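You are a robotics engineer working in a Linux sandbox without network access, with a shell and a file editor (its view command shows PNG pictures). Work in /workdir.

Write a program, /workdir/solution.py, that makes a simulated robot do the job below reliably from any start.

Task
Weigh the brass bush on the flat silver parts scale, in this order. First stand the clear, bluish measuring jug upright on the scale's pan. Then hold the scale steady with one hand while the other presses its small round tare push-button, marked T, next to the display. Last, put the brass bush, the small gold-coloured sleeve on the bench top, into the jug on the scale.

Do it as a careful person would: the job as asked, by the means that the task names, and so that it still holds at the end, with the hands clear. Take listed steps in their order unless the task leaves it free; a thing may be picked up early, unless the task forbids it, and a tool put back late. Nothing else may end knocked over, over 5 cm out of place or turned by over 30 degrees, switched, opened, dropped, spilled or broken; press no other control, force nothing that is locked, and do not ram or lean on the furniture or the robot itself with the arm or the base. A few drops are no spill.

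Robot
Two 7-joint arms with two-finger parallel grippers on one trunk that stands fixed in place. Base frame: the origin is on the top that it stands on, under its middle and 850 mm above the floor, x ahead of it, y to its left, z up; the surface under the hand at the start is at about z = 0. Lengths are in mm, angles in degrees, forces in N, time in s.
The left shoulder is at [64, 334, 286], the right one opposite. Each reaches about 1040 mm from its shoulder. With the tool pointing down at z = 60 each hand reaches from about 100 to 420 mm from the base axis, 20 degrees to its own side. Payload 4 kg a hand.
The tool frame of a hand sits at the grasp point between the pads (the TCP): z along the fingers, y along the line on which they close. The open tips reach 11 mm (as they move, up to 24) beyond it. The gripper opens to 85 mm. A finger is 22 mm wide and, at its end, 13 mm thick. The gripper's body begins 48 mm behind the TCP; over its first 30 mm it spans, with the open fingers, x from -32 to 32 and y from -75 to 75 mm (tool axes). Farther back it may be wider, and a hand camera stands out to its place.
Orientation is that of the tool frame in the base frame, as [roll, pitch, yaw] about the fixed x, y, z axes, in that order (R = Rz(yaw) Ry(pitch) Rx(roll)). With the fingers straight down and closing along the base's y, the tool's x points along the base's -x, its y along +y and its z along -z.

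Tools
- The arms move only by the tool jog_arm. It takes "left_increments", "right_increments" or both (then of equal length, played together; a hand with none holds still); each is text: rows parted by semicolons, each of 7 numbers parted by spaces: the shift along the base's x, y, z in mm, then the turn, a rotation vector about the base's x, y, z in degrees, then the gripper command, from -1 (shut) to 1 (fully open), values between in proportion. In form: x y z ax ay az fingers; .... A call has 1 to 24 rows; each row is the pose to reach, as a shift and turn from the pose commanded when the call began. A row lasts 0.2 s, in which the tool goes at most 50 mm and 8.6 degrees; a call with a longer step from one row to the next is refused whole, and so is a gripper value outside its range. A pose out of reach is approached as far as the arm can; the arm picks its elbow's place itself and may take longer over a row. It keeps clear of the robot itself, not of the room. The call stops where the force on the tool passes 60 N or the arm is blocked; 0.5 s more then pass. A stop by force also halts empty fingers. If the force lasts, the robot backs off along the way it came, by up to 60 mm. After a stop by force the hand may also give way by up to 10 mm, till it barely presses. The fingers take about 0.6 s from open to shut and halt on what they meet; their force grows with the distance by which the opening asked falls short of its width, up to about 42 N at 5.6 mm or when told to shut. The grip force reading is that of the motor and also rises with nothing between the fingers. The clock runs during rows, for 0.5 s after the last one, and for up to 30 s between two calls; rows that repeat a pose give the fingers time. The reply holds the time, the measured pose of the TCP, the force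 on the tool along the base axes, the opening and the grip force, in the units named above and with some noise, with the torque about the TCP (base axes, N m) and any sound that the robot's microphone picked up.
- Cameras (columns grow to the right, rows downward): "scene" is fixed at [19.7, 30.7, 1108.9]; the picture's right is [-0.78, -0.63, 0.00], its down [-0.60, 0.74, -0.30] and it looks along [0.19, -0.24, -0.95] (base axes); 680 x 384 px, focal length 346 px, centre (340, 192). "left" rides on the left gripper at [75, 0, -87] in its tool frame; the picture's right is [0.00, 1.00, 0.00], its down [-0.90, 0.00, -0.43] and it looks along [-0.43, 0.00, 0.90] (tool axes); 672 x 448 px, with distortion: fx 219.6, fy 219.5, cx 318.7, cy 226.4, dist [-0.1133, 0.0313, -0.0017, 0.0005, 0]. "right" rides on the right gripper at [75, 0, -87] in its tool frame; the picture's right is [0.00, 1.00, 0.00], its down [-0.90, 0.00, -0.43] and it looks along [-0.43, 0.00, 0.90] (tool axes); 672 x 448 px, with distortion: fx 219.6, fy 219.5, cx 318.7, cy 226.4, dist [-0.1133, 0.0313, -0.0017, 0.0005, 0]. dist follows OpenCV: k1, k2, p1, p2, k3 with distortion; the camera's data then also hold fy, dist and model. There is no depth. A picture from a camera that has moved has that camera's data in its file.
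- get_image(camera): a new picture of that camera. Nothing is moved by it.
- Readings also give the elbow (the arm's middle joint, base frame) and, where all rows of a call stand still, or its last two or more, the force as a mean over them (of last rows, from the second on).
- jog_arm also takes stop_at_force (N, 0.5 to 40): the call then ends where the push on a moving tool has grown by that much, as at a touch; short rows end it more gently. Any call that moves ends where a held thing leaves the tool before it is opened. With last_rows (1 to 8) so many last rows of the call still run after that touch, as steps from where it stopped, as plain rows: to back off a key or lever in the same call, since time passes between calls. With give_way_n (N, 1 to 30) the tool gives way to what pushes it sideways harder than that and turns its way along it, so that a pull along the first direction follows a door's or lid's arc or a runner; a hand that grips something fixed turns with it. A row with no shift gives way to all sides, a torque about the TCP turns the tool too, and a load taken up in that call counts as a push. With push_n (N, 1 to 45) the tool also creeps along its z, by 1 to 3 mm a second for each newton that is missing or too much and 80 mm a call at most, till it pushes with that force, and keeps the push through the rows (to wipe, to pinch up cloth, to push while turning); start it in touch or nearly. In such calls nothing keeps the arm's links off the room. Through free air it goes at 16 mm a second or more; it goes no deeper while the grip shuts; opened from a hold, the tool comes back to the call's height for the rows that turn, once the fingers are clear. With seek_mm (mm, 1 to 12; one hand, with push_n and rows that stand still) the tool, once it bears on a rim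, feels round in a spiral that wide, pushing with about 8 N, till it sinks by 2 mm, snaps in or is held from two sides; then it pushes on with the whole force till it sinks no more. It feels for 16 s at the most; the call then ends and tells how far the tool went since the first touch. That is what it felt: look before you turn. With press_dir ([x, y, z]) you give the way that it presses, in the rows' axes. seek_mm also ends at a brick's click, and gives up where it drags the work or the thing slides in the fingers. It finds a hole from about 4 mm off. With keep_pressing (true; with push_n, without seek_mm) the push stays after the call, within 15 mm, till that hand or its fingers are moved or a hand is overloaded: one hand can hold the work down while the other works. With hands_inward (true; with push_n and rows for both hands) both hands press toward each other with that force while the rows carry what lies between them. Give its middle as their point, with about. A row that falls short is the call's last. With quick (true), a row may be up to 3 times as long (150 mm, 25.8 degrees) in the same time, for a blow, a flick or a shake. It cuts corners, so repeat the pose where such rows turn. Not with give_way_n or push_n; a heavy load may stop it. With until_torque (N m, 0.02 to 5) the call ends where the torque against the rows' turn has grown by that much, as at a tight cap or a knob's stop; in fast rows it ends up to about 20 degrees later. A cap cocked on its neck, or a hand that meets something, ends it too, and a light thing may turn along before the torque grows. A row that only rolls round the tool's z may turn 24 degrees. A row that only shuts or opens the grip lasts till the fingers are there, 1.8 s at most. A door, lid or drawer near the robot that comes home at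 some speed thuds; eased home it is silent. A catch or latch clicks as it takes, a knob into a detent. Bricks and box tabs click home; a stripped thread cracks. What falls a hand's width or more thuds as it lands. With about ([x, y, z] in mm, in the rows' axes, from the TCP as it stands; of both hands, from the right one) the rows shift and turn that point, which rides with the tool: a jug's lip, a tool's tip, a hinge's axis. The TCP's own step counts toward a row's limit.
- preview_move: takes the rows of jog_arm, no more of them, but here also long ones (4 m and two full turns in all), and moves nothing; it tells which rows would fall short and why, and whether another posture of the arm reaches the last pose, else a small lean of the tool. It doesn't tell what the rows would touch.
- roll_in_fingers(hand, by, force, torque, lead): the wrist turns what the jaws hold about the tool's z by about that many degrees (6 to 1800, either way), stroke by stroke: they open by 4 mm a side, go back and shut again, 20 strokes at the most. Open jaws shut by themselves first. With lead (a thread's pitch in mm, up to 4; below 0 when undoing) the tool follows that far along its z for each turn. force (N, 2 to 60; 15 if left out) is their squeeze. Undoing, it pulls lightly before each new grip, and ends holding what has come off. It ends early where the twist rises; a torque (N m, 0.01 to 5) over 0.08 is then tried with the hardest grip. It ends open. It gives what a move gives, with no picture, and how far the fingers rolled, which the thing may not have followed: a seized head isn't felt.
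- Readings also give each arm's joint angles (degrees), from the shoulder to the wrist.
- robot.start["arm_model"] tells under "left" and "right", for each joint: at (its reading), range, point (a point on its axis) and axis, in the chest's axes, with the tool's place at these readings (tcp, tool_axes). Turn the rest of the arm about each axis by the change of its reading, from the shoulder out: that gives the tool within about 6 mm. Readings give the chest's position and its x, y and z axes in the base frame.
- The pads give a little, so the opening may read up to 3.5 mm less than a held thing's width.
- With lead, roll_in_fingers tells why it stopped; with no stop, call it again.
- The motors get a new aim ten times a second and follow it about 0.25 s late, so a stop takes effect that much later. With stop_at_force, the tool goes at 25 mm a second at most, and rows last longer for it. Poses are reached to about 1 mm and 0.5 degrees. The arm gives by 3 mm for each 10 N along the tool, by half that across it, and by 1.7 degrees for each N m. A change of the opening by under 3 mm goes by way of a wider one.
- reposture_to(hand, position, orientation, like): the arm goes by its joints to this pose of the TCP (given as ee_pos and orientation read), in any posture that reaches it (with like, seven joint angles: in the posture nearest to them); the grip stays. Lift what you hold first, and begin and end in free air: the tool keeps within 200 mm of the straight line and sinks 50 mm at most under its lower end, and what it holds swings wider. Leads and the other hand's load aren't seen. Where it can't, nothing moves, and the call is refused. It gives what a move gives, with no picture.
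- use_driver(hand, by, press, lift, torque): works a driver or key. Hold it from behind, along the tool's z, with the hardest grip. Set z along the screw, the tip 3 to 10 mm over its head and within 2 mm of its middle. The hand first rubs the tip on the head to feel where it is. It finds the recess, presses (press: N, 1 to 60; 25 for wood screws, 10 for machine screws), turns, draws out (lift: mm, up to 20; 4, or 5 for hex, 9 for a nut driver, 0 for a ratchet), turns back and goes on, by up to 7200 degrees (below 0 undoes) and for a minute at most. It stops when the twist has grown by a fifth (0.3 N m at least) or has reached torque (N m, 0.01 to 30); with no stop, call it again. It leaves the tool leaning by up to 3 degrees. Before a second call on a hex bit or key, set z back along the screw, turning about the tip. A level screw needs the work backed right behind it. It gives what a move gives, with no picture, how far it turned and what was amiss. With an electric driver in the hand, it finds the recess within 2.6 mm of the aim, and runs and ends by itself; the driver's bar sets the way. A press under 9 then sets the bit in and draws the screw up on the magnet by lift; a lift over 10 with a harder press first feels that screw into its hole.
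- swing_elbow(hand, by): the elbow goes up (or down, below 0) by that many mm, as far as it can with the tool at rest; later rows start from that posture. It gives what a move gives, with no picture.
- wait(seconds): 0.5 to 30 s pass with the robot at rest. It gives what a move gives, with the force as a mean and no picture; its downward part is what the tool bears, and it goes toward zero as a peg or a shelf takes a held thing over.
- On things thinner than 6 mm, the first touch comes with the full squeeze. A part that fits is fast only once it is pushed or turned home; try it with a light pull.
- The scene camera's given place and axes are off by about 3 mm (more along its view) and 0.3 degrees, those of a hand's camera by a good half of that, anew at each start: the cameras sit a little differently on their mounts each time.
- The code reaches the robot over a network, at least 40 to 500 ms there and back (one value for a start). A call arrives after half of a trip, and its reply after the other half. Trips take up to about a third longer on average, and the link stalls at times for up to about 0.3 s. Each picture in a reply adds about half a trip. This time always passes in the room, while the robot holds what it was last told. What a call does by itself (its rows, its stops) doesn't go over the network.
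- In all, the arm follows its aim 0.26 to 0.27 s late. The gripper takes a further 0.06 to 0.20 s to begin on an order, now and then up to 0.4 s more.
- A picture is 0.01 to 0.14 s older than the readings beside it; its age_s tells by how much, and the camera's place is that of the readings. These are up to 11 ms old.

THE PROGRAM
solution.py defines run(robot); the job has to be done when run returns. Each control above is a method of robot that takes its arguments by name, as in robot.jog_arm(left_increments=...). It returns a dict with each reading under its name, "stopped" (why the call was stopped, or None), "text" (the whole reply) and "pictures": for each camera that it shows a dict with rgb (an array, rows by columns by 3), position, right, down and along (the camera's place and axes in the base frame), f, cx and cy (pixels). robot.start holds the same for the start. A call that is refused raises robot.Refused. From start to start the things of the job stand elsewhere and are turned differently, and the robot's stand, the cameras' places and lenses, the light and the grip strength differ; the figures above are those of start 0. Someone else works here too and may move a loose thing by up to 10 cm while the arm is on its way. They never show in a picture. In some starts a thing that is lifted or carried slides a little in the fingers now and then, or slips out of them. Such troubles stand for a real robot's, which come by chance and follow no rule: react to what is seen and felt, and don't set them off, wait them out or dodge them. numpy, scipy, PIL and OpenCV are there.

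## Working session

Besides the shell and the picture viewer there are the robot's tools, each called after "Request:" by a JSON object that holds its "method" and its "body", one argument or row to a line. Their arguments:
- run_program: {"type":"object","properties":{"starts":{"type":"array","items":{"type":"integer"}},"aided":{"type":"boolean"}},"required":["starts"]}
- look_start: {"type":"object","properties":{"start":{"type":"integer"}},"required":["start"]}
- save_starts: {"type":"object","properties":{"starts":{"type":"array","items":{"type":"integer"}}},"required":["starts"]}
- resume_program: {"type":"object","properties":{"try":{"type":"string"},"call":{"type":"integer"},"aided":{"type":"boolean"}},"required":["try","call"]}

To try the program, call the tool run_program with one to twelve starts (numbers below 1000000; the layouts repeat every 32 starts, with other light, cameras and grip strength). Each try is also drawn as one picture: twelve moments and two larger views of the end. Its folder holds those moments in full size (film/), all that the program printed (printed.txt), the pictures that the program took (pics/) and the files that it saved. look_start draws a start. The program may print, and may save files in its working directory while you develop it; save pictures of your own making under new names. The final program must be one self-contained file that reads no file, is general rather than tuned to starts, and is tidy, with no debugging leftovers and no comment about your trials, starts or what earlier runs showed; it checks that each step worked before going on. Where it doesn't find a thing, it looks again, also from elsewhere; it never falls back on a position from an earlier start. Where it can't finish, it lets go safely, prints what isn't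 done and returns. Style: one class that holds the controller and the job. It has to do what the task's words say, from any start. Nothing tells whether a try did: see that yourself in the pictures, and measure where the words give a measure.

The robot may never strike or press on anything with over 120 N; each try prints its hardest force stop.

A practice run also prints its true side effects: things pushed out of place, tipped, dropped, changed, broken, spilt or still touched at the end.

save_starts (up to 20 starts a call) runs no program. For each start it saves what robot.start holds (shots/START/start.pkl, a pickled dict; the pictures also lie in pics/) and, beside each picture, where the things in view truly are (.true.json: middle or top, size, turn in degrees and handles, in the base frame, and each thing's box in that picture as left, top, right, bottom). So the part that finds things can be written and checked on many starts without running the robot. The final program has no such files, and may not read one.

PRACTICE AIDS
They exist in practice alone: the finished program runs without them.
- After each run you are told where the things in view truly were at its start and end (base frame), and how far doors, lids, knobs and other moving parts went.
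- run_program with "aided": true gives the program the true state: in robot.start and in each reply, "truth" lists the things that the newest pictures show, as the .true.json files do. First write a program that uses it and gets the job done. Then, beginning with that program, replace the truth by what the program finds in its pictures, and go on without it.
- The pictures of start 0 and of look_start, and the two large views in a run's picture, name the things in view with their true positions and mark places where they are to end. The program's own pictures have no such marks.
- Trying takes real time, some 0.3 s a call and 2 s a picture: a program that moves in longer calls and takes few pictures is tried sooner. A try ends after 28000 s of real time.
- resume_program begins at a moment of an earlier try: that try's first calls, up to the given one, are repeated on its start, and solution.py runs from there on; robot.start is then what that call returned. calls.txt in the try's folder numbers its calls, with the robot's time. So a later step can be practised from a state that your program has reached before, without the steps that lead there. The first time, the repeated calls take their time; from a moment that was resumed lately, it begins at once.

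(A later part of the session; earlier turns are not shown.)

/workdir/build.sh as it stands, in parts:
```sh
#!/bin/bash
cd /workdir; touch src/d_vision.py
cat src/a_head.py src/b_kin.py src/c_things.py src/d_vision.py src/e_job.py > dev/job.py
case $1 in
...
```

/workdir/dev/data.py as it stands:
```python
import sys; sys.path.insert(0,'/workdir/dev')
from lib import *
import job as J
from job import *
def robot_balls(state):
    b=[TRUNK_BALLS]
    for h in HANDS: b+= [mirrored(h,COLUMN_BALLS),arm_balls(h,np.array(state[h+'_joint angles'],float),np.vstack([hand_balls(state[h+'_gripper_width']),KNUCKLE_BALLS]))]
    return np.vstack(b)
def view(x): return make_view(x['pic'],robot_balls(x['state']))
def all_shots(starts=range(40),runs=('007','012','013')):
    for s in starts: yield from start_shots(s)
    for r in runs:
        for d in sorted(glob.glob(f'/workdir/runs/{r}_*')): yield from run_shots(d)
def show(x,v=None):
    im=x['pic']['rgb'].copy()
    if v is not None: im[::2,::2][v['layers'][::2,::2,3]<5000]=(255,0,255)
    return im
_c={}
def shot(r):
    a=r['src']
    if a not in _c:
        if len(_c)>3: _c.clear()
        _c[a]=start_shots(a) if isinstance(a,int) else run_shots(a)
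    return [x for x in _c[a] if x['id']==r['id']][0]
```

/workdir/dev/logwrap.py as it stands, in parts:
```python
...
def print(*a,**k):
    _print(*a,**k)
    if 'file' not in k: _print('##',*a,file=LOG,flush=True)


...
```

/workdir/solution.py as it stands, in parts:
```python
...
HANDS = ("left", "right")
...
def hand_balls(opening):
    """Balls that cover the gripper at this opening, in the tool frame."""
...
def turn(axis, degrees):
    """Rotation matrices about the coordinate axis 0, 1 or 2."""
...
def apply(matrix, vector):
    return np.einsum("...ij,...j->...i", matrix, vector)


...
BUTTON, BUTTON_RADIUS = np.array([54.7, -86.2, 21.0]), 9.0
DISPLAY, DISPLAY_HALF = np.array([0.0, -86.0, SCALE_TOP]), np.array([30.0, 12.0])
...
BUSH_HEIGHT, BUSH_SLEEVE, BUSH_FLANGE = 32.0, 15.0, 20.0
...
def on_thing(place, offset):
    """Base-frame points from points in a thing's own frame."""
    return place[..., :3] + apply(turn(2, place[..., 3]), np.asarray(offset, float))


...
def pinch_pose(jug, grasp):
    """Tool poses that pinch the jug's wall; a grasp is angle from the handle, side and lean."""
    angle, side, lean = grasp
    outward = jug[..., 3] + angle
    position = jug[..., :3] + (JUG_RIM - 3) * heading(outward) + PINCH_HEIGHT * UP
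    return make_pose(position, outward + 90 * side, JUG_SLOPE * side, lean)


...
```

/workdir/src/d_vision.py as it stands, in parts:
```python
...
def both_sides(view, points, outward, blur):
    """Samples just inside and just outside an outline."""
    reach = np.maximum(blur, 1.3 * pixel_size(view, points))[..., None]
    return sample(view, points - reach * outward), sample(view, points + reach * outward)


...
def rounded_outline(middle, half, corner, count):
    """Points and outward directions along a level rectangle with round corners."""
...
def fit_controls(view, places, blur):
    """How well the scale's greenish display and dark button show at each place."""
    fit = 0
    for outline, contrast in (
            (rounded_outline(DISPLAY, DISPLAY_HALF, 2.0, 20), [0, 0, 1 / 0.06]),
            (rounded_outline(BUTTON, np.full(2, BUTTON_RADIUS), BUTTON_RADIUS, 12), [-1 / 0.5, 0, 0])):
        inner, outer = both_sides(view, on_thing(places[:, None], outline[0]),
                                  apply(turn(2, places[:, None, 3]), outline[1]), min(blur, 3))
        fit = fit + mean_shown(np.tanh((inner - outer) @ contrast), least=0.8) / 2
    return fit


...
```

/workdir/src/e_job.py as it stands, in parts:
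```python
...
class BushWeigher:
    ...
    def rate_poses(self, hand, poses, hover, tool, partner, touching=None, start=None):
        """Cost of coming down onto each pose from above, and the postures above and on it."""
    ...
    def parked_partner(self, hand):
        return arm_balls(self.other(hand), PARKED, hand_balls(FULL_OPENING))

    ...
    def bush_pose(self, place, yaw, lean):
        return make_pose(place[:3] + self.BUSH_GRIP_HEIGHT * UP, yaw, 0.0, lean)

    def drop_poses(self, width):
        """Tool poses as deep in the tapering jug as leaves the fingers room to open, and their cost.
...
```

```bash
cd /workdir && sed -n 680,1080p solution.py
```

```text
class BushWeigher:
    """Looks, plans and moves both arms; whatever goes wrong in a step raises RuntimeError."""

    STEPS = ("standing the jug on the scale", "taring the scale", "putting the bush into the jug")
    ROUNDS, PATIENCE, TRIES = 32, 9, 5
    HOLD_FORCE = 10.0
    PINCH_OPENING, BUSH_OPENING = 48.0, 62.0
    JUG_HOVER, JUG_CARRY, BUSH_HOVER, TOUCH_HOVER = 74.0, 52.0, 60.0, 32.0
    BUSH_GRIP_HEIGHT, BUSH_DEPTH, DROP_HOVER, LOOKOUT_HEIGHT = 31.0, 54.0, 112.0, 420.0

    def __init__(self, robot):
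        self.robot = robot
        self.state = robot.start
        self.opening = {hand: FULL_OPENING for hand in HANDS}
        self.load = {hand: None for hand in HANDS}
        self.free_height = {hand: 0.0 for hand in HANDS}
        self.failed_postures = {hand: [] for hand in HANDS}
        self.poor_grips = []
        self.random = np.random.default_rng(0)
        self.locators = dict(LOCATORS)
        self.places, self.lost = {}, set(LOCATORS)
        self.empty = (apart(CELLS[..., None, :], ROBOT_FEET) < 110).any(-1)
        self.filled = np.zeros_like(self.empty)
        self.clutter_distance = None
        self.tared = False
        self.steps_done = 0

    # ------------------------------------------------------------ readings
    @staticmethod
    def other(hand):
        return HANDS[hand == "left"]

    def joints(self, hand):
        return np.array(self.state[f"{hand}_joint angles"], float)

    def pose(self, hand):
        axes = Rotation.from_euler("xyz", self.state[f"{hand}_orientation"], degrees=True)
        return pose_from(self.state[f"{hand}_ee_pos"], axes.as_matrix())

    def width(self, hand):
        return self.state[f"{hand}_gripper_width"]

    def tool(self, hand):
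        """Balls that cover the gripper and what it holds, in the tool frame."""
        balls = hand_balls(self.width(hand))
        return balls if self.load[hand] is None else np.vstack([balls, self.load[hand]["balls"]])

    def arm(self, hand):
        return arm_balls(hand, self.joints(hand), self.tool(hand))

    def mishap(self, hand, message, joints=None):
        """An error to raise; later plans will shun the posture in which it came about."""
        self.failed_postures[hand].append(self.joints(hand) if joints is None else joints)
        return RuntimeError(message)

    # ------------------------------------------------------------ looking
    def look(self, camera):
        picture = self.robot.get_image(camera=camera)["pictures"][camera]
        balls = [TRUNK_BALLS]
        for hand in HANDS:
            tool = np.vstack([hand_balls(self.width(hand)), KNUCKLE_BALLS])
            balls += [mirrored(hand, COLUMN_BALLS), arm_balls(hand, self.joints(hand), tool)]
        return make_view(picture, np.vstack(balls))

    def spot(self, names, cameras):
        """Update the places of things from new pictures; tells whether all of them showed."""
        views, all_seen = [self.look(camera) for camera in cameras], True
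        for name in names:
            found = ((view, self.locators[name](view, self.places)) for view in views)
            found = [(np.linalg.norm(view["position"] - place[:3]), place)
                     for view, place in found if place is not None]
            if not found:
                all_seen = False
                continue
            distance, place = min(found, key=lambda sighting: sighting[0])
            if distance < 450 or not alike(place, self.places.get(name), 25):
                self.places[name] = place
            self.lost.discard(name)
        self.note_clutter(views)
        return all_seen

    def note_clutter(self, views):
        """Keep track of the space that things other than those of the job may fill."""
        for empty, filled in map(carve, views):
            self.empty |= empty
            self.filled |= filled
        for name in self.places.keys() - self.lost:
            self.empty[apart(CELLS, self.places[name]) < FOOTPRINTS[name]] = True
        clutter = np.logical_and.accumulate(~self.empty, -1) & self.filled
        self.clutter_distance = CELL * (ndimage.distance_transform_edt(~clutter) - 0.5)

    def confirm(self, name, hand):
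        """See a thing again, from close by if this hand's camera shows it."""
        if not (self.spot([name], [hand]) or self.spot([name], ["scene", self.other(hand)])):
            self.lost.add(name)
            raise self.mishap(hand, f"the {name} is not in sight")

    def check_unmoved(self, name, before, distance, degrees=180.0):
        if not alike(self.places[name], before, distance, degrees):
            raise RuntimeError(f"the {name} is not where it was seen before")

    def lookouts(self, points):
        """Bring a hand's camera high over each point in turn, and yield that hand."""
        yaws, leans = combinations(range(0, 360, 45), (0, 20))
        for point in points:
            poses = make_pose([*point[:2], self.LOOKOUT_HEIGHT], yaws, 0.0, leans)
            poses[:, :3] -= pose_axes(poses) @ HAND_CAMERA
            options = []
            for hand in HANDS:
                cost, joints = self.rate_poses(hand, poses, 0.0, self.tool(hand),
                                               self.parked_partner(hand), start=self.joints(hand))
                options += [(cost[k], hand, joints[k, 0]) for k in ranked(cost)[:1]]
            if options:
                _, hand, joints = min(options, key=lambda option: option[0])
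                self.travel({hand: joints})
                yield hand

    def search(self, name):
        """If a thing is lost, look for it from above: where it was last, then all over the bench."""
        if name in self.lost:
            last = [self.places[name]] if name in self.places else []
            if not any(self.spot([name], [hand, "scene"])
                       for hand in self.lookouts([*last, *SEARCH_POINTS])):
                raise RuntimeError(f"the {name} cannot be found")

    # ------------------------------------------------------------ moving
    def jog(self, hand, rows, **options):
        """Play rows of shift and turn; returns why the call stopped, if it did."""
        command = 2 * self.opening[hand] / FULL_OPENING - 1
        text = ";".join(" ".join(f"{value:.3f}" for value in (*row, command)) for row in rows)
        self.state = self.robot.jog_arm(**{f"{hand}_increments": text}, **options)
        self.check_load(hand)
        return self.state["stopped"]

    def shift(self, hand, target, speed=120.0, **options):
        """Move the tool in a straight line; returns why it stopped, if it did."""
        here = self.pose(hand)
        spin = Rotation.from_matrix(pose_axes(target) @ pose_axes(here).T).as_rotvec(degrees=True)
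        move = np.concatenate([target[:3] - here[:3], spin])
        count = max(np.linalg.norm(move[:3]) / (0.2 * speed), np.linalg.norm(spin) / 5)
        count = min(int(count) + 1, 24)
        stopped = self.jog(hand, np.linspace(0, move, count + 1)[1:], **options)
        if not stopped and np.linalg.norm(self.pose(hand)[:3] - target[:3]) > 6:
            raise self.mishap(hand, f"the {hand} hand fell short of its aim")
        return stopped

    def rise(self, hand, height, speed=70.0):
        self.shift(hand, raised(self.pose(hand), height), speed)

    def retreat(self, hand):
        """Go straight back up to where the hand is known to be free."""
        for _ in range(2):  # The first move after a slip is cut short.
            height = self.free_height[hand] - self.pose(hand)[2]
            if height > 3:
                self.jog(hand, np.linspace(0, [0, 0, height, 0, 0, 0], int(height / 15) + 2)[1:])
        self.free_height[hand] = 0.0

    def set_opening(self, hand, opening):
        if opening != self.opening[hand]:
            self.opening[hand] = opening
            self.jog(hand, np.zeros((1, 6)))

    def wait(self, seconds):
        self.state = self.robot.wait(seconds=seconds)

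    def follow(self, hand, corners):
        """Go through these postures, in steps short enough to stay on the planned path."""
        for corner in corners:
            start = self.joints(hand)
            count = int(np.abs(corner - start)[:6].max() / 55) + 1
            for joints in np.linspace(start, corner, count + 1)[1:]:
                position, axes = tool_frame(hand, joints)
                orientation = Rotation.from_matrix(axes).as_euler("xyz", degrees=True)
                try:
                    self.state = self.robot.reposture_to(
                        hand=hand, position=position.tolist(), orientation=orientation.tolist(),
                        like=joints.tolist())
                except self.robot.Refused as refusal:
                    raise self.mishap(hand, f"a move was refused: {refusal}", joints) from refusal
                self.free_height[hand] = position[2]
                self.check_load(hand)
                if self.state["stopped"]:
                    raise self.mishap(hand, f"the {hand} arm was stopped: {self.state['stopped']}")

    def parked(self, hand):
        """A posture with the hand raised on its own side, out of the other arm's way."""
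        joints = self.joints(hand)
        if np.abs(joints - PARKED)[:6].max() < 8:
            return joints
        return np.append(PARKED[:6], np.clip(joints[6], -150, 150))

    def travel(self, goals):
        """Take the arms to these postures, in an order in which neither blocks the other.

        An arm that has no goal is parked.
        """
        a, b = sorted(((hand, goals.get(hand, self.parked(hand))) for hand in HANDS),
                      key=lambda move: move[0] in goals)
        a_aside, b_aside = ((hand, self.parked(hand)) for hand, _ in (a, b))
        for moves in ([a, b], [b, a], [b_aside, a, b], [a_aside, b, a],
                      [a_aside, b_aside, a, b], [b_aside, a_aside, b, a]):
            routes = self.routes(moves)
            if routes is not None:
                for hand, corners in routes:
                    self.follow(hand, corners)
                return
        for hand, goal in goals.items():
            self.failed_postures[hand].append(goal)
        raise RuntimeError("the arms have no free way")

    # ------------------------------------------------------------ planning
    def clearance(self, hand, balls, partner, touching=None):
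        """Least gap from an arm's balls to the robot, the bench and the known things.

        touching is the name of a thing that the fingers may meet, and how far the rest of the
        hand may go down into it.
        """
        fixed = [TRUNK_BALLS, mirrored(self.other(hand), COLUMN_BALLS)]
        gap = gaps(balls, np.vstack(fixed + ([] if partner is None else [partner]))).min(-1)
        lower, upper = balls[..., UPPER_ARM_BALLS + 3:, :], balls[..., :UPPER_ARM_BALLS, :]
        gap = np.minimum(gap, gaps(lower, mirrored(hand, COLUMN_BALLS)).min(-1))
        gap = np.minimum(gap, gaps(lower, upper).min(-1))
        body = balls[..., :BODY_BALLS, :]
        gap = np.minimum(gap, (body[..., 2] - body[..., 3]).min(-1) - SCALE_TOP)
        for name in POSTS.keys() & self.places.keys():
            posts = np.c_[on_thing(self.places[name], POSTS[name][:, :3]), POSTS[name][:, 3:]]
            if touching and name == touching[0]:
                near = 2 * post_gaps(body, posts - [0, 0, touching[1], 0, 0])
            else:
                near = post_gaps(balls, posts)
            gap = np.minimum(gap, near.min(-1))
        return gap

    def clutter_cost(self, balls):
        """How near the balls come to space that other things on the bench may fill."""
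        cells = np.moveaxis((balls[..., :3] - CELLS[0, 0, 0]) / CELL, -1, 0)
        gap = ndimage.map_coordinates(self.clutter_distance, cells, order=1, mode="nearest")
        gap += np.maximum(balls[..., 2] - CLUTTER_TOP, 0) - balls[..., 3]
        return 12 * np.sqrt((shortfall(np.maximum(gap, -15), 30) ** 2).sum(-1))

    def posture_cost(self, hand, joints, tool, partner, touching=None):
        """How cramped postures are; infinite for those that cannot be used."""
        cost = np.full(joints.shape[:-1], np.inf)
        usable = joint_room(joints) > 2.5
        parts = [np.zeros(0)]
        for start in range(0, usable.sum(), 1000):
            chunk = joints[usable][start:start + 1000]
            balls = arm_balls(hand, chunk, tool)
            gap = self.clearance(hand, balls, partner, touching)
            part = (40 * shortfall(joint_room(chunk), 18) + 10 * shortfall(abs(chunk[:, 5]), 20)
                    + 50 * shortfall(gap, 40) + self.clutter_cost(balls))
            for failed in self.failed_postures[hand]:
                part += 80 * shortfall(np.abs(chunk - failed).max(-1), 40)
            parts.append(np.where(gap > 3, part, np.inf))
        cost[usable] = np.concatenate(parts)
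        return cost

    def rate_poses(self, hand, poses, hover, tool, partner, touching=None, start=None):
        """Cost of coming down onto each pose from above, and the postures above and on it."""
        joints = solve_arm(hand, raised(poses, hover)[:, None], ARM_STYLES)
        natural = (joint_room(joints) > 2.5) & (np.abs(joints[..., [2, 4]]).max(-1) < 115)
        index, style = np.nonzero(natural)
        above = joints[index, style]
        pairs = np.stack([above, nudge_arm(hand, poses[index], above)], 1)
        cost = self.posture_cost(hand, pairs, tool, partner, touching).max(-1)
        cost += 0.1 * np.abs(ARM_STYLES[style, 0]) + 0.05 * np.abs(above[:, [2, 4]]).sum(-1)
        if start is not None:
            cost += 0.04 * np.abs(above - start).max(-1)
        best_cost, best = np.full(len(poses), np.inf), np.zeros((len(poses), 2, 7))
        for k in np.argsort(-cost):
            best_cost[index[k]], best[index[k]] = cost[k], pairs[k]
        return best_cost, best

    def parked_partner(self, hand):
        return arm_balls(self.other(hand), PARKED, hand_balls(FULL_OPENING))

    def lowest(self, hand, joints):
        """Height of the lowest point of the forearm, the hand and its load."""
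        balls = arm_balls(hand, joints, self.tool(hand))[..., UPPER_ARM_BALLS - 2:, :]
        return (balls[..., 2] - balls[..., 3]).min(-1)

    def gap(self, hand, joints):
        return self.clearance(hand, arm_balls(hand, joints, self.tool(hand)),
                              self.arm(self.other(hand)))

    def is_free(self, hand, corners, margin):
        """Whether a path keeps a margin, and its height, wherever its two ends do."""
        path = joint_path(corners)
        room, height = joint_room(path), self.lowest(hand, path)
        if (room.min() < min(2, room[[0, -1]].min())
                or height.min() < min(CLUTTER_TOP, height[[0, -1]].min() - 6)):
            return False
        gap = self.gap(hand, path)
        return gap.min() > min(margin, gap[[0, -1]].min() - 3)

    def way_up(self, hand, joints):
        """Postures from this one steeply up to above all clutter."""
        reach, angle, righting = combinations((0, 25, 55), range(0, 360, 45), (0, 12))
        corners = [joints]
        while self.lowest(hand, corners[-1]) < CLUTTER_TOP:
            pose = pose_from(*tool_frame(hand, corners[-1]))
            poses = np.tile(raised(pose, min(55, CLUTTER_TOP + 15 - self.lowest(hand, corners[-1]))),
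                            (len(reach), 1))
            poses[:, :3] += reach[:, None] * heading(angle)
            poses[:, 5] -= np.clip(pose[5], -righting, righting)
            options = nudge_arm(hand, poses, np.tile(corners[-1], (len(poses), 1)))
            cost = 0.1 * (reach + righting) + self.posture_cost(
                hand, options, self.tool(hand), self.arm(self.other(hand)))
            free = (options[k] for k in ranked(cost)
                    if self.is_free(hand, [corners[-1], options[k]], 12))
            corners.append(next(free, None))
            if corners[-1] is None or len(corners) > 12:
                raise RuntimeError(f"the {hand} arm has no way up")
        return self.straightened(hand, corners)

    def straightened(self, hand, corners):
        """Leave out the corners that hardly change a path."""
        def clutter(some):
            return self.clutter_cost(arm_balls(hand, joint_path(some), self.tool(hand))).max()

        kept, index = [corners[0]], 0
        while index < len(corners) - 1:
            for end in range(len(corners) - 1, index, -1):
                short = [corners[index], corners[end]]
                if end == index + 1 or (self.is_free(hand, short, 20)
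                                        and clutter(short) < clutter(corners[index:end + 1]) + 2):
                    break
            kept.append(corners[end])
            index = end
        return kept

    def way_across(self, hand, first, last):
        """Postures to pass between two high ones, so as to miss the robot itself."""
        spread = np.array([35, 25, 30, 25, 20, 25, 10.0]) * self.random.uniform(0.2, 1.5, (800, 1))
        vias = (first + last) / 2 + spread * self.random.normal(size=spread.shape)
        vias = vias[(joint_room(vias) > 8) & (self.lowest(hand, vias) > CLUTTER_TOP)]
        vias = vias[self.gap(hand, vias) > 35]
        length = np.linalg.norm(vias - first, axis=-1) + np.linalg.norm(vias - last, axis=-1)
        for detour in itertools.chain([[]], vias[np.argsort(length), None], zip(vias, vias[1:])):
            if self.is_free(hand, [first, *detour, last], 25):
                return list(detour)
        raise RuntimeError(f"the {hand} arm has no way across")

    def route(self, hand, goal):
        """Postures that lead to goal: up, across above all clutter, and down."""
        start = self.joints(hand)
        if np.abs(goal - start).max() < 1.5:
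            return []
        if gaps(arm_balls(hand, goal, self.tool(hand)), self.arm(self.other(hand))).min() < 6:
            raise RuntimeError(f"the other arm is in the {hand} one's place")
        track = tool_frame(hand, joint_path([start, goal]))[0]
        if (apart(track, track[-1]).max() < 110 and np.abs(goal - start).max() < 60
                and self.is_free(hand, [start, goal], 20)):
            return [goal]
        up, down = self.way_up(hand, start), self.way_up(hand, goal)[::-1]
        return up[1:] + self.way_across(hand, up[-1], down[0]) + down

    def routes(self, moves):
        """Routes for moves in a row, each planned for where the others leave the arms, or None."""
        readings, routes = self.state, []
        try:
            for hand, goal in moves:
                routes.append((hand, self.route(hand, goal)))
                self.state = {**self.state, f"{hand}_joint angles": goal}
        except RuntimeError:
            return None
        finally:
            self.state = readings
        return routes

    def low_route(self, hand, goal):
        """Cost and postures of the best way to carry a load to goal, low over the bench."""
        start = self.joints(hand)
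        ends = pose_from(*tool_frame(hand, np.array([start, goal])))
        yaws = np.unwrap(pose_from(*tool_frame(hand, joint_path([start, goal])))[:, 3], period=360)
        ends[:, 3] = yaws[[0, -1]]
        length = max(apart(*ends), 1.0)
        count = int(max(length / 150, np.abs(goal - start)[:6].max() / 35)) + 1
        climbs = [(0.0, 1.0)]
        if ends[1, 2] > ends[0, 2] + 40:
            climbs = [(max(1 - 220 / length, 0), max(1 - 150 / length, 0.01)),
                      (0.0, np.clip(1 - 150 / length, 0.01, 0.15))]
        best = np.inf, None
        for early, climb in enumerate(climbs):
            share = np.linspace(0, 1, max(count, 2) + 1)
            share = np.union1d(share[np.abs(share[:, None] - climb).min(-1) > 0.1], [0, *climb, 1])
            guide = start + np.outer(share, goal - start)
            bow = np.outer(np.sin(np.pi * share), heading(bearing(ends[1] - ends[0]) + 90))
            for bulge in (0, -50, 50, -110, 110, -180, 180, -260, 260):
                poses = ends[0] + np.outer(share, ends[1] - ends[0])
                poses[:, :3] += bulge * bow
                poses[:, 2] = np.interp(share, climb, ends[:, 2])
                corners = nudge_arm(hand, poses, guide)
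                if np.isnan(corners).any() or np.abs(np.diff(corners[:, :6], axis=0)).max() > 54:
                    continue
                path = joint_path(corners)
                gap = self.gap(hand, path)
                path = path[np.argmax((gap > 3) | (gap < gap[0] - 3)):]  # A tight spot may be left.
                cost = self.posture_cost(hand, path, self.tool(hand), self.arm(self.other(hand)))
                cost = (cost.max() + cost.mean()) / 2 + 0.05 * abs(bulge) + 6 * early
                if cost < best[0]:
```

```bash
cd /workdir && sed -n 1080,1451p solution.py
```

```text
                if cost < best[0]:
                    best = cost, corners[1:]
        return best

    def carry(self, hand, poses, hover, extra_cost, touching=None):
        """Carry the load to above the best of these poses; returns that pose's index."""
        tool = self.tool(hand)
        cost, joints = self.rate_poses(hand, poses, hover, tool, self.arm(self.other(hand)),
                                       touching, self.joints(hand))
        cost += extra_cost
        routes = {k: self.low_route(hand, joints[k, 0]) for k in ranked(cost)[:4]}
        if not routes:
            raise RuntimeError(f"the {hand} hand cannot get there with its load")
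        best = min(routes, key=lambda k: cost[k] + routes[k][0])
        if np.isfinite(routes[best][0]):
            self.follow(hand, routes[best][1])
        else:
            self.travel({hand: joints[best, 0]})
        return best

    # ------------------------------------------------------------ picking up and letting go
    def pick_up(self, name, plan, opening, hover, widths):
        """Come down on a thing while watching it, and grip it."""
        hand, above, grasp_pose = plan
        planned = self.places[name]
        self.set_opening(hand, opening)
        self.travel({hand: above})
        for height in (hover - 22, 0.0):
            self.confirm(name, hand)
            self.check_unmoved(name, planned, 20, 20 if name == "jug" else 180)
            place = np.append(self.places[name][:3], planned[3])
            if self.shift(hand, raised(grasp_pose(place), height), speed=25, stop_at_force=5):
                raise self.mishap(hand, f"the fingers met something on the way down to the {name}")
        self.spot([name], [hand])
        self.check_unmoved(name, place, 12)
        self.set_opening(hand, 0.0)
        if not widths[0] < self.width(hand) < widths[1]:
            self.set_opening(hand, opening)
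            raise self.mishap(hand, f"the fingers missed the {name}")
        here = self.pose(hand)
        balls = placed(HELD_BALLS[name], place[:3] - here[:3], turn(2, place[3]))
        self.load[hand] = {"name": name, "width": self.width(hand), "from": here, "place": place,
                           "balls": placed(balls, np.zeros(3), pose_axes(here).T)}
        del self.places[name]

    def forget_load(self, hand):
        """From now on expect the load to stand under the hand, till a picture shows it."""
        load, pose = self.load[hand], self.pose(hand)
        name, turned = load["name"], pose[3] - load["from"][3]
        position = pose[:3] + turn(2, turned) @ (load["place"][:3] - load["from"][:3])
        place = standing(np.append(position, load["place"][3] + turned), self.places["scale"])
        self.places[name], self.load[hand] = place, None
        self.lost.add(name)
        self.free_height[hand] = max(self.free_height[hand], place[2] + POSTS[name][0, 2] + 60)

    def check_load(self, hand):
        load = self.load[hand]
        if load is not None and self.width(hand) < 0.4 * load["width"]:
            self.forget_load(hand)
            raise RuntimeError(f"the {load['name']} slipped out of the {hand} hand")

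    def let_go(self, hand):
        self.forget_load(hand)
        self.set_opening(hand, self.width(hand) + 30)
        self.retreat(hand)

    def put_back(self, hand):
        """Set the load down where it was taken from; failing that, next time, where it is."""
        load = self.load[hand]
        if not load.get("going back"):
            load["going back"] = True
            self.carry(hand, load["from"][None], 45.0, 0.0)
        floor = self.pose(hand)
        floor[2] = load["from"][2] - load["place"][2] - 25
        self.shift(hand, floor, speed=20, stop_at_force=3)
        self.let_go(hand)

    def recover(self):
        """Set down whatever is held and lift both hands off the work."""
        for hand in HANDS:
            if self.load[hand] is not None:
                self.put_back(hand)
            self.retreat(hand)

    # ------------------------------------------------------------ step 1: the jug
    def jug_targets(self):
        """Places for the jug on the pan, and a cost for a handle that points at the display."""
        scale, turns = self.places["scale"], np.arange(-180.0, 180.0, 30.0)
        places = np.c_[np.tile(on_thing(scale, PAN), (len(turns), 1)), scale[3] + 90 + turns]
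        return places, 20 * (turns / 180) ** 2

    def plan_pinch(self):
        """The hand for the jug, its posture above it, and the pinch as a function of its place."""
        grasps = combinations((-120, -90, -60, 60, 90, 120), (1, -1), (0, -14, 14, -28, 28))
        targets, target_cost = self.jug_targets()
        tool, options = hand_balls(self.PINCH_OPENING), []
        for hand in HANDS:
            partner = self.parked_partner(hand)
            cost, joints = self.rate_poses(hand, pinch_pose(self.places["jug"], grasps),
                                           self.JUG_HOVER, tool, partner, ("jug", 0), self.joints(hand))
            cost += 0.3 * np.abs(grasps[2])
            options += [(cost[k], hand, joints[k, 0], grasps[:, k])
                        for k in np.nonzero(np.isfinite(cost))[0]]
        best = np.inf, None
        for cost, hand, above, grasp in sorted(options, key=lambda option: option[0]):
            if cost > best[0]:
                break
            onward, _ = self.rate_poses(hand, pinch_pose(targets, grasp), self.JUG_CARRY - SCALE_TOP,
                                        tool, self.parked_partner(hand), ("jug", 0), above)
            if cost + (onward + target_cost).min() < best[0]:
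                best = cost + (onward + target_cost).min(), (hand, above, grasp)
        if best[1] is None:
            raise RuntimeError("no hand can take the jug to the scale")
        hand, above, grasp = best[1]
        return hand, above, lambda place: pinch_pose(place, grasp)

    def stand_jug_on_scale(self):
        hand, _, grasp_pose = plan = self.plan_pinch()
        self.pick_up("jug", plan, self.PINCH_OPENING, self.JUG_HOVER, (1.8, 12.0))
        self.rise(hand, self.JUG_CARRY - self.load[hand]["place"][2])
        hover = self.JUG_CARRY - SCALE_TOP
        for _ in range(self.TRIES):
            targets, cost = self.jug_targets()
            choice = self.carry(hand, grasp_pose(targets), hover, cost)
            self.confirm("scale", hand)
            target = np.append(on_thing(self.places["scale"], PAN), targets[choice, 3])
            if apart(target, targets[choice]) > 20:
                continue
            self.shift(hand, raised(grasp_pose(target), hover))
            touched = self.shift(hand, raised(grasp_pose(target), -25), speed=12, stop_at_force=3)
            self.spot(["scale"], [hand])
            if touched and apart(target, on_thing(self.places["scale"], PAN)) < 14:
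                self.let_go(hand)
                return
            self.retreat(hand)
        raise RuntimeError("the jug cannot be set on the pan")

    # ------------------------------------------------------------ step 2: the tare
    def touches(self, hand, spots):
        """Ways to put the shut fingers on one of these spots of the scale, cheapest first.

        Each is its cost, the arm's balls there, the posture above, and the spot, yaw and lean.
        """
        scale, tool = self.places["scale"], hand_balls(0.0)
        index, turns, leans = combinations(range(len(spots)), range(0, 360, 18),
                                           (-34, -24, -15, 24, 34, 44, 55, 66))
        spots = spots[index.astype(int)]
        rear = spots[:, 1] > 0
        spots[:, 1] += rear * TIP_HALF_EDGE * np.abs(heading(turns)[:, 0])
        poses = touch_pose(on_thing(scale, spots), scale[3] + turns, leans)
        cost, joints = self.rate_poses(hand, poses, self.TOUCH_HOVER, tool, None,
                                       start=self.joints(hand))
        outward = -np.sign(leans) * heading(turns)[:, 1]
        cost += 0.2 * np.abs(leans) + np.where(rear, np.where(outward > 0.8, 45 - 30 * outward, np.inf), 0)
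        return [(cost[k], arm_balls(hand, joints[k, 1], tool), joints[k, 0],
                 (spots[k], poses[k, 3], leans[k])) for k in ranked(cost)]

    def plan_tare(self):
        """The holding hand, then the posture above and the touch for it and for the other hand."""
        best = np.inf, None
        for holder in HANDS:
            holds = self.touches(holder, HOLD_SPOTS)
            if not holds:
                continue
            hold_cost, hold_balls = (np.array([hold[k] for hold in holds]) for k in (0, 1))
            for press_cost, press_balls, *press in self.touches(self.other(holder), BUTTON[None]):
                gap = gaps(hold_balls, press_balls).min(-1)
                cost = np.where(gap > 10, press_cost + hold_cost + 60 * shortfall(gap, 55), np.inf)
                if cost.min() < best[0]:
                    best = cost.min(), (holder, holds[cost.argmin()][2:], press)
        if best[1] is None:
            raise RuntimeError("the two hands cannot reach the scale together")
        return best[1]

    def aim_at_scale(self, hand, touch, planned):
        """The pose for a touch, after a close look at the scale."""
        spot, yaw, lean = touch
        self.confirm("scale", hand)
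        self.check_unmoved("scale", planned, 18, 8)
        return touch_pose(on_thing(self.places["scale"], spot), yaw, lean)

    def hold_scale(self, hand, pose):
        if (self.shift(hand, raised(pose, 12), stop_at_force=4)
                or not self.shift(hand, raised(pose, -8), speed=8, stop_at_force=3)):
            raise self.mishap(hand, "the holding hand did not come down on the scale")
        self.jog(hand, np.zeros((8, 6)), push_n=self.HOLD_FORCE, press_dir=[0, 0, -1],
                 keep_pressing=True)
        self.check_hold(hand, pose)

    def check_hold(self, hand, pose):
        if (self.state[f"{hand}_contact_force"][2] < 0.4 * self.HOLD_FORCE
                or abs(self.pose(hand)[2] - pose[2]) > 8):
            raise self.mishap(hand, "the scale is not held")

    def press_button(self, hand, pose):
        """Press till the button clicks, trying close beside the aim if it does not."""
        for aside in [np.zeros(3), *(6 * heading(pose[3] + np.array([0, 180, 90, 270])))]:
            aim = pose + np.append(aside, np.zeros(3))
            if self.shift(hand, raised(aim, 7), speed=60, stop_at_force=4):
                break
            self.shift(hand, raised(aim, -8), speed=5, stop_at_force=6)
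            clicked = "click" in str(self.state.get("heard"))
            self.rise(hand, 10, speed=10)
            if clicked:
                return
        raise self.mishap(hand, "the tare button did not click")

    def display_is_zero(self):
        """Read the display, from above if need be; where it is illegible, the click must do."""
        scale = self.places["scale"]
        points = on_thing(scale, DISPLAY + [[0, -20, 0], [0, -110, 0]])
        for camera in itertools.chain(HANDS, self.lookouts(points)):
            zero = read_display(self.look(camera), scale)
            if zero is not None:
                return zero
        return True

    def tare(self):
        planned = self.places["scale"]
        holder, (over_hold, hold), (over_button, press) = self.plan_tare()
        presser = self.other(holder)
        for hand in HANDS:
            self.set_opening(hand, 0.0)
        self.travel({holder: over_hold, presser: over_button})
        pose = self.aim_at_scale(holder, hold, planned)
        self.hold_scale(holder, pose)
        self.press_button(presser, self.aim_at_scale(presser, press, self.places["scale"]))
        self.wait(2.0)  # The scale takes its zero a moment after the button is let go.
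        self.check_hold(holder, pose)
        self.jog(holder, np.outer(range(1, 7), [0, 0, 1, 0, 0, 0]))
        self.recover()
        self.tared = self.display_is_zero()
        if not self.tared:
            raise self.mishap(holder, "the display does not read zero", over_hold)

    # ------------------------------------------------------------ step 3: the bush
    def bush_pose(self, place, yaw, lean):
        return make_pose(place[:3] + self.BUSH_GRIP_HEIGHT * UP, yaw, 0.0, lean)

    def drop_poses(self, width):
        """Tool poses as deep in the tapering jug as leaves the fingers room to open, and their cost.

        They have most room when they close along the line from the handle to the spout.
        """
        jug = self.places["jug"]
        turns, leans = combinations(range(0, 360, 15), (0, -10, 10, -20, 20))
        roomy = np.abs(np.sin(np.radians(turns))) > 0.95
        mouth = jug[:3] + JUG_HEIGHT * UP - 3 * np.outer(roomy, heading(jug[3]))
        poses = make_pose(mouth, jug[3] + turns, 0.0, leans)
        depth = self.BUSH_DEPTH - 4.3 * max(width - 2 * BUSH_SLEEVE, 0) - np.abs(leans) - 14 * ~roomy
        poses[:, :2] += KNUCKLE_SETBACK * pose_axes(poses)[:, :2, 2]
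        cost = 0.8 * np.abs(leans) + 12 * np.minimum(np.abs(np.cos(np.radians(turns))), 0.5) + 8 * ~roomy
        return raised(poses, -np.maximum(depth, 12)), cost

    def plan_bush_grip(self):
        """The hand for the bush, its posture above it, and the grip as a function of its place."""
        yaws, leans = combinations(range(0, 360, 15), range(-48, 49, 12))
        drops, drop_cost = self.drop_poses(2 * BUSH_SLEEVE)
        tool, best = hand_balls(self.BUSH_OPENING), (np.inf, None)
        for hand in HANDS:
            partner = self.parked_partner(hand)
            cost, joints = self.rate_poses(hand, self.bush_pose(self.places["bush"], yaws, leans),
                                           self.BUSH_HOVER, tool, partner, ("bush", 0), self.joints(hand))
            onward, _ = self.rate_poses(hand, drops, self.DROP_HOVER, hand_balls(2 * BUSH_SLEEVE),
                                        partner, ("jug", self.BUSH_DEPTH))
            cost += 0.2 * np.abs(leans) + (leans / 9) ** 2 + (onward + drop_cost).min()
            cost += sum(30 * np.cos(np.radians(yaws - yaw)) ** 4 for yaw in self.poor_grips)
            if cost.min() < best[0]:
                k = cost.argmin()
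                best = cost[k], (hand, joints[k, 0], yaws[k], leans[k])
        if best[1] is None:
            raise RuntimeError("no hand can take the bush to the jug")
        hand, above, yaw, lean = best[1]
        return hand, above, lambda place: self.bush_pose(place, yaw, lean)

    def take_bush(self):
        """Lift the bush and return the hand; if it is caught by the flange, try other ways first."""
        hand, *_ = plan = self.plan_bush_grip()
        self.pick_up("bush", plan, self.BUSH_OPENING, self.BUSH_HOVER, (22.0, 51.0))
        self.locators["bush"] = locate_handled_bush
        if self.width(hand) > BUSH_SLEEVE + BUSH_FLANGE and len(self.poor_grips) < 3:
            self.poor_grips.append(self.pose(hand)[3])
            self.forget_load(hand)
            self.set_opening(hand, self.BUSH_OPENING)
            raise RuntimeError("the bush sits badly between the fingers")
        self.poor_grips.clear()
        self.rise(hand, 45.0)
        return hand

    def release_in_jug(self, hand):
        """Open the fingers no more than needed, for the jug is narrow, and draw them out."""
        width = self.width(hand)
        self.forget_load(hand)
        for extra in (4, 8, 14):
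            self.set_opening(hand, width + extra)
            self.set_opening(hand, 10.0)
            if self.width(hand) < 16:
                break
            self.rise(hand, 20)
        self.retreat(hand)

    def put_bush_in_jug(self):
        hand = self.take_bush()
        for _ in range(self.TRIES):
            width = self.width(hand)
            poses, cost = self.drop_poses(width)
            choice = self.carry(hand, poses, self.DROP_HOVER, cost, ("jug", self.BUSH_DEPTH))
            self.confirm("jug", hand)
            pose = self.drop_poses(width)[0][choice]
            if not alike(pose, poses[choice], 20, 20):
                continue
            self.shift(hand, raised(pose, self.DROP_HOVER - 8))
            touched = self.shift(hand, pose, speed=25, stop_at_force=3)
            depth = self.places["jug"][2] + JUG_HEIGHT - self.pose(hand)[2]
            if depth > 5:
                if touched:
                    self.rise(hand, min(depth, 35))
                self.release_in_jug(hand)
                return
            self.retreat(hand)
        raise RuntimeError("the bush does not go into the jug")

    # ------------------------------------------------------------ the whole job
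    def do_next_step(self):
        """See which steps have worked so far, and do the first one that has not."""
        self.spot(LOCATORS, CAMERAS)
        self.search("scale")
        self.search("jug")
        self.steps_done = 0
        if apart(self.places["jug"], on_thing(self.places["scale"], PAN)) > 21:
            self.tared = self.tared and self.bush_is_in_jug()
            return self.stand_jug_on_scale()
        self.steps_done = 1
        if not self.tared:
            return self.tare()
        self.steps_done = 2
        self.search("bush")
        if not self.bush_is_in_jug():
            return self.put_bush_in_jug()
        self.steps_done = 3

    def bush_is_in_jug(self):
        return alike(self.places["jug"], self.places.get("bush"), JUG_FOOT)

    def clear_hands(self):
        self.travel({})

    def attempt(self, action):
        """Free the hands and act; returns what went wrong, if anything."""
        try:
            self.recover()
            action()
        except (RuntimeError, self.robot.Refused) as trouble:
            print(f"Setback: {trouble}.")
            return str(trouble)
        return None

    def run(self):
        troubles = []
        for _ in range(self.ROUNDS):
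            trouble = self.attempt(self.do_next_step)
            troubles += [trouble] if trouble else []
            if self.steps_done == len(self.STEPS) or troubles.count(trouble) == self.PATIENCE:
                break
        undone = list(self.STEPS[self.steps_done:])
        if all(self.attempt(self.clear_hands) for _ in range(self.TRIES)):
            undone.append("clearing the hands")
        print("Not done: " + ", ".join(undone) + "." if undone else "Done.")


def run(robot):
    BushWeigher(robot).run()
```

```bash
cd /workdir && python3 - <<'E'
import ast,re,collections
src=open('solution.py').read()
t=ast.parse(src)
names=collections.Counter()
for n in ast.walk(t):
    if isinstance(n,ast.Name) and isinstance(n.ctx,ast.Load): names[n.id]+=1
    if isinstance(n,ast.Attribute) and isinstance(n.ctx,ast.Load): names[n.attr]+=1
defs=[]
for n in ast.walk(t):
    if isinstance(n,(ast.FunctionDef,ast.ClassDef)): defs.append((n.name,n.lineno))
    if isinstance(n,ast.Name) and isinstance(n.ctx,ast.Store): defs.append((n.id,n.lineno))
    if isinstance(n,ast.Attribute) and isinstance(n.ctx,ast.Store): defs.append((n.attr,n.lineno))
    if isinstance(n,ast.arg): defs.append((n.arg,n.lineno))
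print([d for d in defs if not names[d[0]]])
print([(i+1,len(l)) for i,l in enumerate(src.split('\n')) if len(l)>102])
E
grep -n "#" solution.py | grep -v -- "-----" ; cat dev/disp.py; sed -n 1,80p dev/lib.py; ls runs/022_start179 runs/022_start179/pics | head -40
```

```text
[('__init__', 690), ('_', 190), ('_', 213), ('_', 516), ('_', 831), ('_', 1201), ('_', 1383), ('_', 1439), ('_', 1197), ('_', 1187), ('_', 1343), ('_', 1357), ('_', 793), ('_', 878), ('_', 1445), ('_', 217), ('_', 219)]
[(455, 103), (1179, 104), (1233, 107), (1331, 105), (1342, 106)]
17:# The left arm, stretched upward; the right arm is its mirror image.
29:# Balls that cover an arm: link, then x, y, z and radius in that link's frame.
36:# Balls that cover the gripper's body and its cameras, in the tool frame.
245:# A thing's place is x, y, z of the middle of its foot and its yaw.
250:# A hold must stay off the pan, or its force is tared too: beside the display or on the rear rim.
253:# The jug's yaw points along its handle; the spout is opposite.
265:# Cones with about the bush's silhouette: height of the foot, radius there and at the top, length.
268:# Upright cones that enclose a thing: x, y, top, radius there and taper, in its own frame.
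275:# Cells of the space over the bench, up to the height that other things on it may have.
831:        for _ in range(2):  # The first move after a slip is cut short.
1077:                path = path[np.argmax((gap > 3) | (gap < gap[0] - 3)):]  # A tight spot may be left.
1307:        self.wait(2.0)  # The scale takes its zero a moment after the button is let go.
from data import *
import re
ims=[]
for d in sorted(sum((glob.glob(f'/workdir/runs/{a}*') for a in sys.argv[1:]),[])):
    P={};last=None;n=0
    for l in open(d+'/log.txt'):
        m=re.match(r'(\d+) ',l)
        if m: n=int(m.group(1))
        m=re.search(r"'scale': \[([^\]]*)\]",l)
        if m: P[n]=np.array(eval(m.group(1)),float)
    S=run_shots(d)
    def cropd(x):
        ks=[k for k in P if k<=x['n']+2]; p=P[max(ks)]
        v=view(x); p=aligned_scale(v,p) if x['camera']!='scene' else p
        a=np.mgrid[22:-22:-0.4,-42:42:0.4]
        X=on_thing(p,DISPLAY+np.dstack([a[1],a[0],0*a[0]]))
        vis=np.isfinite(sample(v,X)[...,0]).mean()
        uv=project(v,X).astype(np.float32); rgb=cv2.remap(x['pic']['rgb'],uv,None,cv2.INTER_CUBIC)
        return label(rgb,x['id'][4:]+' '+x['tag'][:5]+' %.1f'%vis)
    z=[x for x in S if x['tag']=='display0'][-1:]
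    ims+=[cropd(x) for x in z] or [np.zeros((110,210,3),np.uint8)]
    ims+=[cropd(x) for x in S[-4:] if x['camera']!='scene' or x['tag']=='end'][-3:]
    while len(ims)%4: ims.append(np.zeros((110,210,3),np.uint8))
sheet(ims,8,'dev/a.png')
import json,pickle,numpy as np,cv2
from PIL import Image
def loadpic(path):
    p=json.load(open(path+'.json'))
    for k in ['position','right','down','along','dist']:
        if k in p: p[k]=np.array(p[k],float)
    p['rgb']=np.array(Image.open(path+'.png').convert('RGB'))
    return p
def project(p,X):
    d=np.asarray(X,float)-p['position']
    z=np.maximum(d@p['along'],1e-3); x=d@p['right']/z; y=d@p['down']/z
    if p.get('dist') is not None:
        k1,k2,p1,p2,k3=p['dist']; r2=x*x+y*y; g=1+r2*(k1+r2*(k2+r2*k3))
        x,y=x*g+2*p1*x*y+p2*(r2+2*x*x), y*g+p1*(r2+2*y*y)+2*p2*x*y
    return np.stack([p['f']*x+p['cx'],p.get('fy',p['f'])*y+p['cy']],-1)
def rect(p,o,u,v,nu,nv,step):
    a=(np.arange(nu)-(nu-1)/2)*step; b=(np.arange(nv)-(nv-1)/2)*step
    X=np.array(o,float)+a[None,:,None]*np.array(u,float)+b[:,None,None]*np.array(v,float)
    uv=project(p,X).astype(np.float32)
    return cv2.remap(p['rgb'],uv[...,0],uv[...,1],cv2.INTER_CUBIC)
def truth(s):
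    T={}
    for c in ['scene','left','right']:
        for t in json.load(open(f'/workdir/shots/{s}/pics/000_{c}.true.json'))['things']: T.setdefault(t['name'],t)
    return T
def start(s): return pickle.load(open(f'/workdir/shots/{s}/start.pkl','rb'))
def grid(im,step,every=20):
    im=im.copy(); h,w=im.shape[:2]
    for k in range(-20,21):
        x=int(round((w-1)/2+k*every/step)); y=int(round((h-1)/2+k*every/step))
        c=(255,0,0) if k==0 else (0,255,0)
        if 0<=x<w: im[::3,x]=c
        if 0<=y<h: im[y,::3]=c
    return im
def sheet(ims,cols,path):
    h=max(i.shape[0] for i in ims); w=max(i.shape[1] for i in ims); rows=(len(ims)+cols-1)//cols
    S=np.zeros((rows*h,cols*w,3),np.uint8)
    for k,i in enumerate(ims):
        if i.ndim==2: i=np.dstack([i]*3)
        S[(k//cols)*h:(k//cols)*h+i.shape[0],(k%cols)*w:(k%cols)*w+i.shape[1]]=i
    Image.fromarray(S).save(path)
import glob,os
def tplaces(T):
    P={}
    if 'parts scale' in T: t=T['parts scale']; P['scale']=np.array([*t['centre'][:2],0,t['yaw']],float)
    if 'brass bush' in T: t=T['brass bush']; P['bush']=np.array([*t['centre'][:2],t['foot_top_z'][0],t['tilt']],float)
    if 'measuring jug' in T:
        t=T['measuring jug']; a=np.radians(t['yaw']); P['jug']=np.array([t['centre'][0]-14.5*np.cos(a),t['centre'][1]-14.5*np.sin(a),t['foot_top_z'][0],t['yaw']],float)
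    return P
def arrs(p):
    p=dict(p)
    for k in ['position','right','down','along','dist']:
        if p.get(k) is not None: p[k]=np.array(p[k],float)
    return p
def start_shots(s):
    st=start(s); P=tplaces(truth(s)); out=[]
    for c in ('scene','left','right'):
        seen=[t['name'] for t in json.load(open(f'/workdir/shots/{s}/pics/000_{c}.true.json'))['things']]
        out.append(dict(id=f's{s}{c[0]}',camera=c,pic=arrs(st['pictures'][c]),state=st,P=P,seen=seen,tag='start',n=0))
    return out
def run_shots(d):
    out=[]
    for x in pickle.load(open(d+'/shots.pkl','rb')):
        p=arrs(x['pic']); p['rgb']=cv2.imdecode(p.pop('png'),1)
        out.append(dict(id=os.path.basename(d).replace('_start','_')+':%d%s'%(x['n'],x['camera'][0]),camera=x['camera'],pic=p,state=x['state'],P=tplaces(x['truth']),seen=x['seen'],tag=x['tag'],n=x['n']))
    return out
def crop(p,X,half_mm,size):
    uv=project(p,X); d=(np.asarray(X)-p['position'])@p['along']; h=half_mm*p['f']/max(d,30)
    M=np.array([[2*h/size,0,uv[0]-h],[0,2*h/size,uv[1]-h]])
    return cv2.warpAffine(p['rgb'],M,(size,size),flags=cv2.INTER_CUBIC|cv2.WARP_INVERSE_MAP)
def label(im,t):
    im=np.ascontiguousarray(im); cv2.putText(im,str(t),(2,11),0,0.38,(0,0,0),3); cv2.putText(im,str(t),(2,11),0,0.38,(255,255,0),1); return im
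runs/022_start179:
calls.txt
clutter.npz
film
film.png
log.txt
pics
printed.txt
shots.pkl
solution.py

runs/022_start179/pics:
000_left.json
000_left.png
000_right.json
000_right.png
000_scene.json
000_scene.png
001_scene.json
001_scene.png
002_left.json
002_left.png
003_right.json
003_right.png
012_right.json
012_right.png
015_right.json
015_right.png
017_right.json
017_right.png
030_scene.json
030_scene.png
031_left.json
031_left.png
032_right.json
032_right.png
037_right.json
037_right.png
038_scene.json
038_scene.png
```

```bash
cd /workdir && python3 - <<'E'
def sub(f,a,b):
    s=open(f).read(); assert s.count(a)==1,(f,a); open(f,'w').write(s.replace(a,b))
sub('src/d_vision.py','''    fit = 0
    for outline, contrast in (
            (rounded_outline(DISPLAY, DISPLAY_HALF, 2.0, 20), [0, 0, 1 / 0.06]),
            (rounded_outline(BUTTON, np.full(2, BUTTON_RADIUS), BUTTON_RADIUS, 12), [-1 / 0.5, 0, 0])):
        inner, outer = both_sides(view, on_thing(places[:, None], outline[0]),
                                  apply(turn(2, places[:, None, 3]), outline[1]), min(blur, 3))
''','''    display = rounded_outline(DISPLAY, DISPLAY_HALF, 2.0, 20)
    button = rounded_outline(BUTTON, np.full(2, BUTTON_RADIUS), BUTTON_RADIUS, 12)
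    fit = 0
    for (points, outward), contrast in ((display, [0, 0, 1 / 0.06]), (button, [-1 / 0.5, 0, 0])):
        inner, outer = both_sides(view, on_thing(places[:, None], points),
                                  apply(turn(2, places[:, None, 3]), outward), min(blur, 3))
''')
sub('src/e_job.py','''            cost, joints = self.rate_poses(hand, pinch_pose(self.places["jug"], grasps),
                                           self.JUG_HOVER, tool, partner, ("jug", 0), self.joints(hand))
''','''            cost, joints = self.rate_poses(hand, pinch_pose(self.places["jug"], grasps), self.JUG_HOVER,
                                           tool, partner, ("jug", 0), self.joints(hand))
''') if False else None
sub('src/e_job.py','''        tool, options = hand_balls(self.PINCH_OPENING), []
        for hand in HANDS:
            partner = self.parked_partner(hand)
            cost, joints = self.rate_poses(hand, pinch_pose(self.places["jug"], grasps),
                                           self.JUG_HOVER, tool, partner, ("jug", 0), self.joints(hand))
''','''        pinches = pinch_pose(self.places["jug"], grasps)
        tool, options = hand_balls(self.PINCH_OPENING), []
        for hand in HANDS:
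            cost, joints = self.rate_poses(hand, pinches, self.JUG_HOVER, tool,
                                           self.parked_partner(hand), ("jug", 0), self.joints(hand))
''')
sub('src/e_job.py','''        cost += 0.2 * np.abs(leans) + np.where(rear, np.where(outward > 0.8, 45 - 30 * outward, np.inf), 0)
''','''        rim_cost = np.where(outward > 0.8, 45 - 30 * outward, np.inf)
        cost += 0.2 * np.abs(leans) + np.where(rear, rim_cost, 0)
''')
sub('src/e_job.py','''        cost = 0.8 * np.abs(leans) + 12 * np.minimum(np.abs(np.cos(np.radians(turns))), 0.5) + 8 * ~roomy
''','''        askew = np.minimum(np.abs(np.cos(np.radians(turns))), 0.5)
        cost = 0.8 * np.abs(leans) + 12 * askew + 8 * ~roomy
''')
sub('src/e_job.py','''        drops, drop_cost = self.drop_poses(2 * BUSH_SLEEVE)
        tool, best = hand_balls(self.BUSH_OPENING), (np.inf, None)
        for hand in HANDS:
            partner = self.parked_partner(hand)
            cost, joints = self.rate_poses(hand, self.bush_pose(self.places["bush"], yaws, leans),
                                           self.BUSH_HOVER, tool, partner, ("bush", 0), self.joints(hand))
''','''        grips = self.bush_pose(self.places["bush"], yaws, leans)
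        drops, drop_cost = self.drop_poses(2 * BUSH_SLEEVE)
        tool, best = hand_balls(self.BUSH_OPENING), (np.inf, None)
        for hand in HANDS:
            partner = self.parked_partner(hand)
            cost, joints = self.rate_poses(hand, grips, self.BUSH_HOVER, tool, partner,
                                           ("bush", 0), self.joints(hand))
''')
E
./build.sh final && awk 'length>102{print FILENAME": "FNR": "length}' solution.py; python3 -c "import ast;ast.parse(open('solution.py').read())"; cp solution.py dev/final_a.py; cat runs/022_start179/printed.txt; head -5 runs/022_start179/calls.txt
```

```text
INJECT jug off 100 gap 56
Setback: injected slip.
Setback: the jug is not in sight.
lookout right scale+jug+bush
124 heard thud
Setback: the bush slipped out of the left hand.
Setback: the bush slipped out of the left hand.
INJECT bush off 80 gap 23
156 heard thud
Setback: injected slip.
lookout left scale+jug+bush
Done.
1 0.2 s get_image
2 0.6 s get_image
3 0.9 s get_image
4 6.9 s jog_arm
5 9.4 s reposture_to
```

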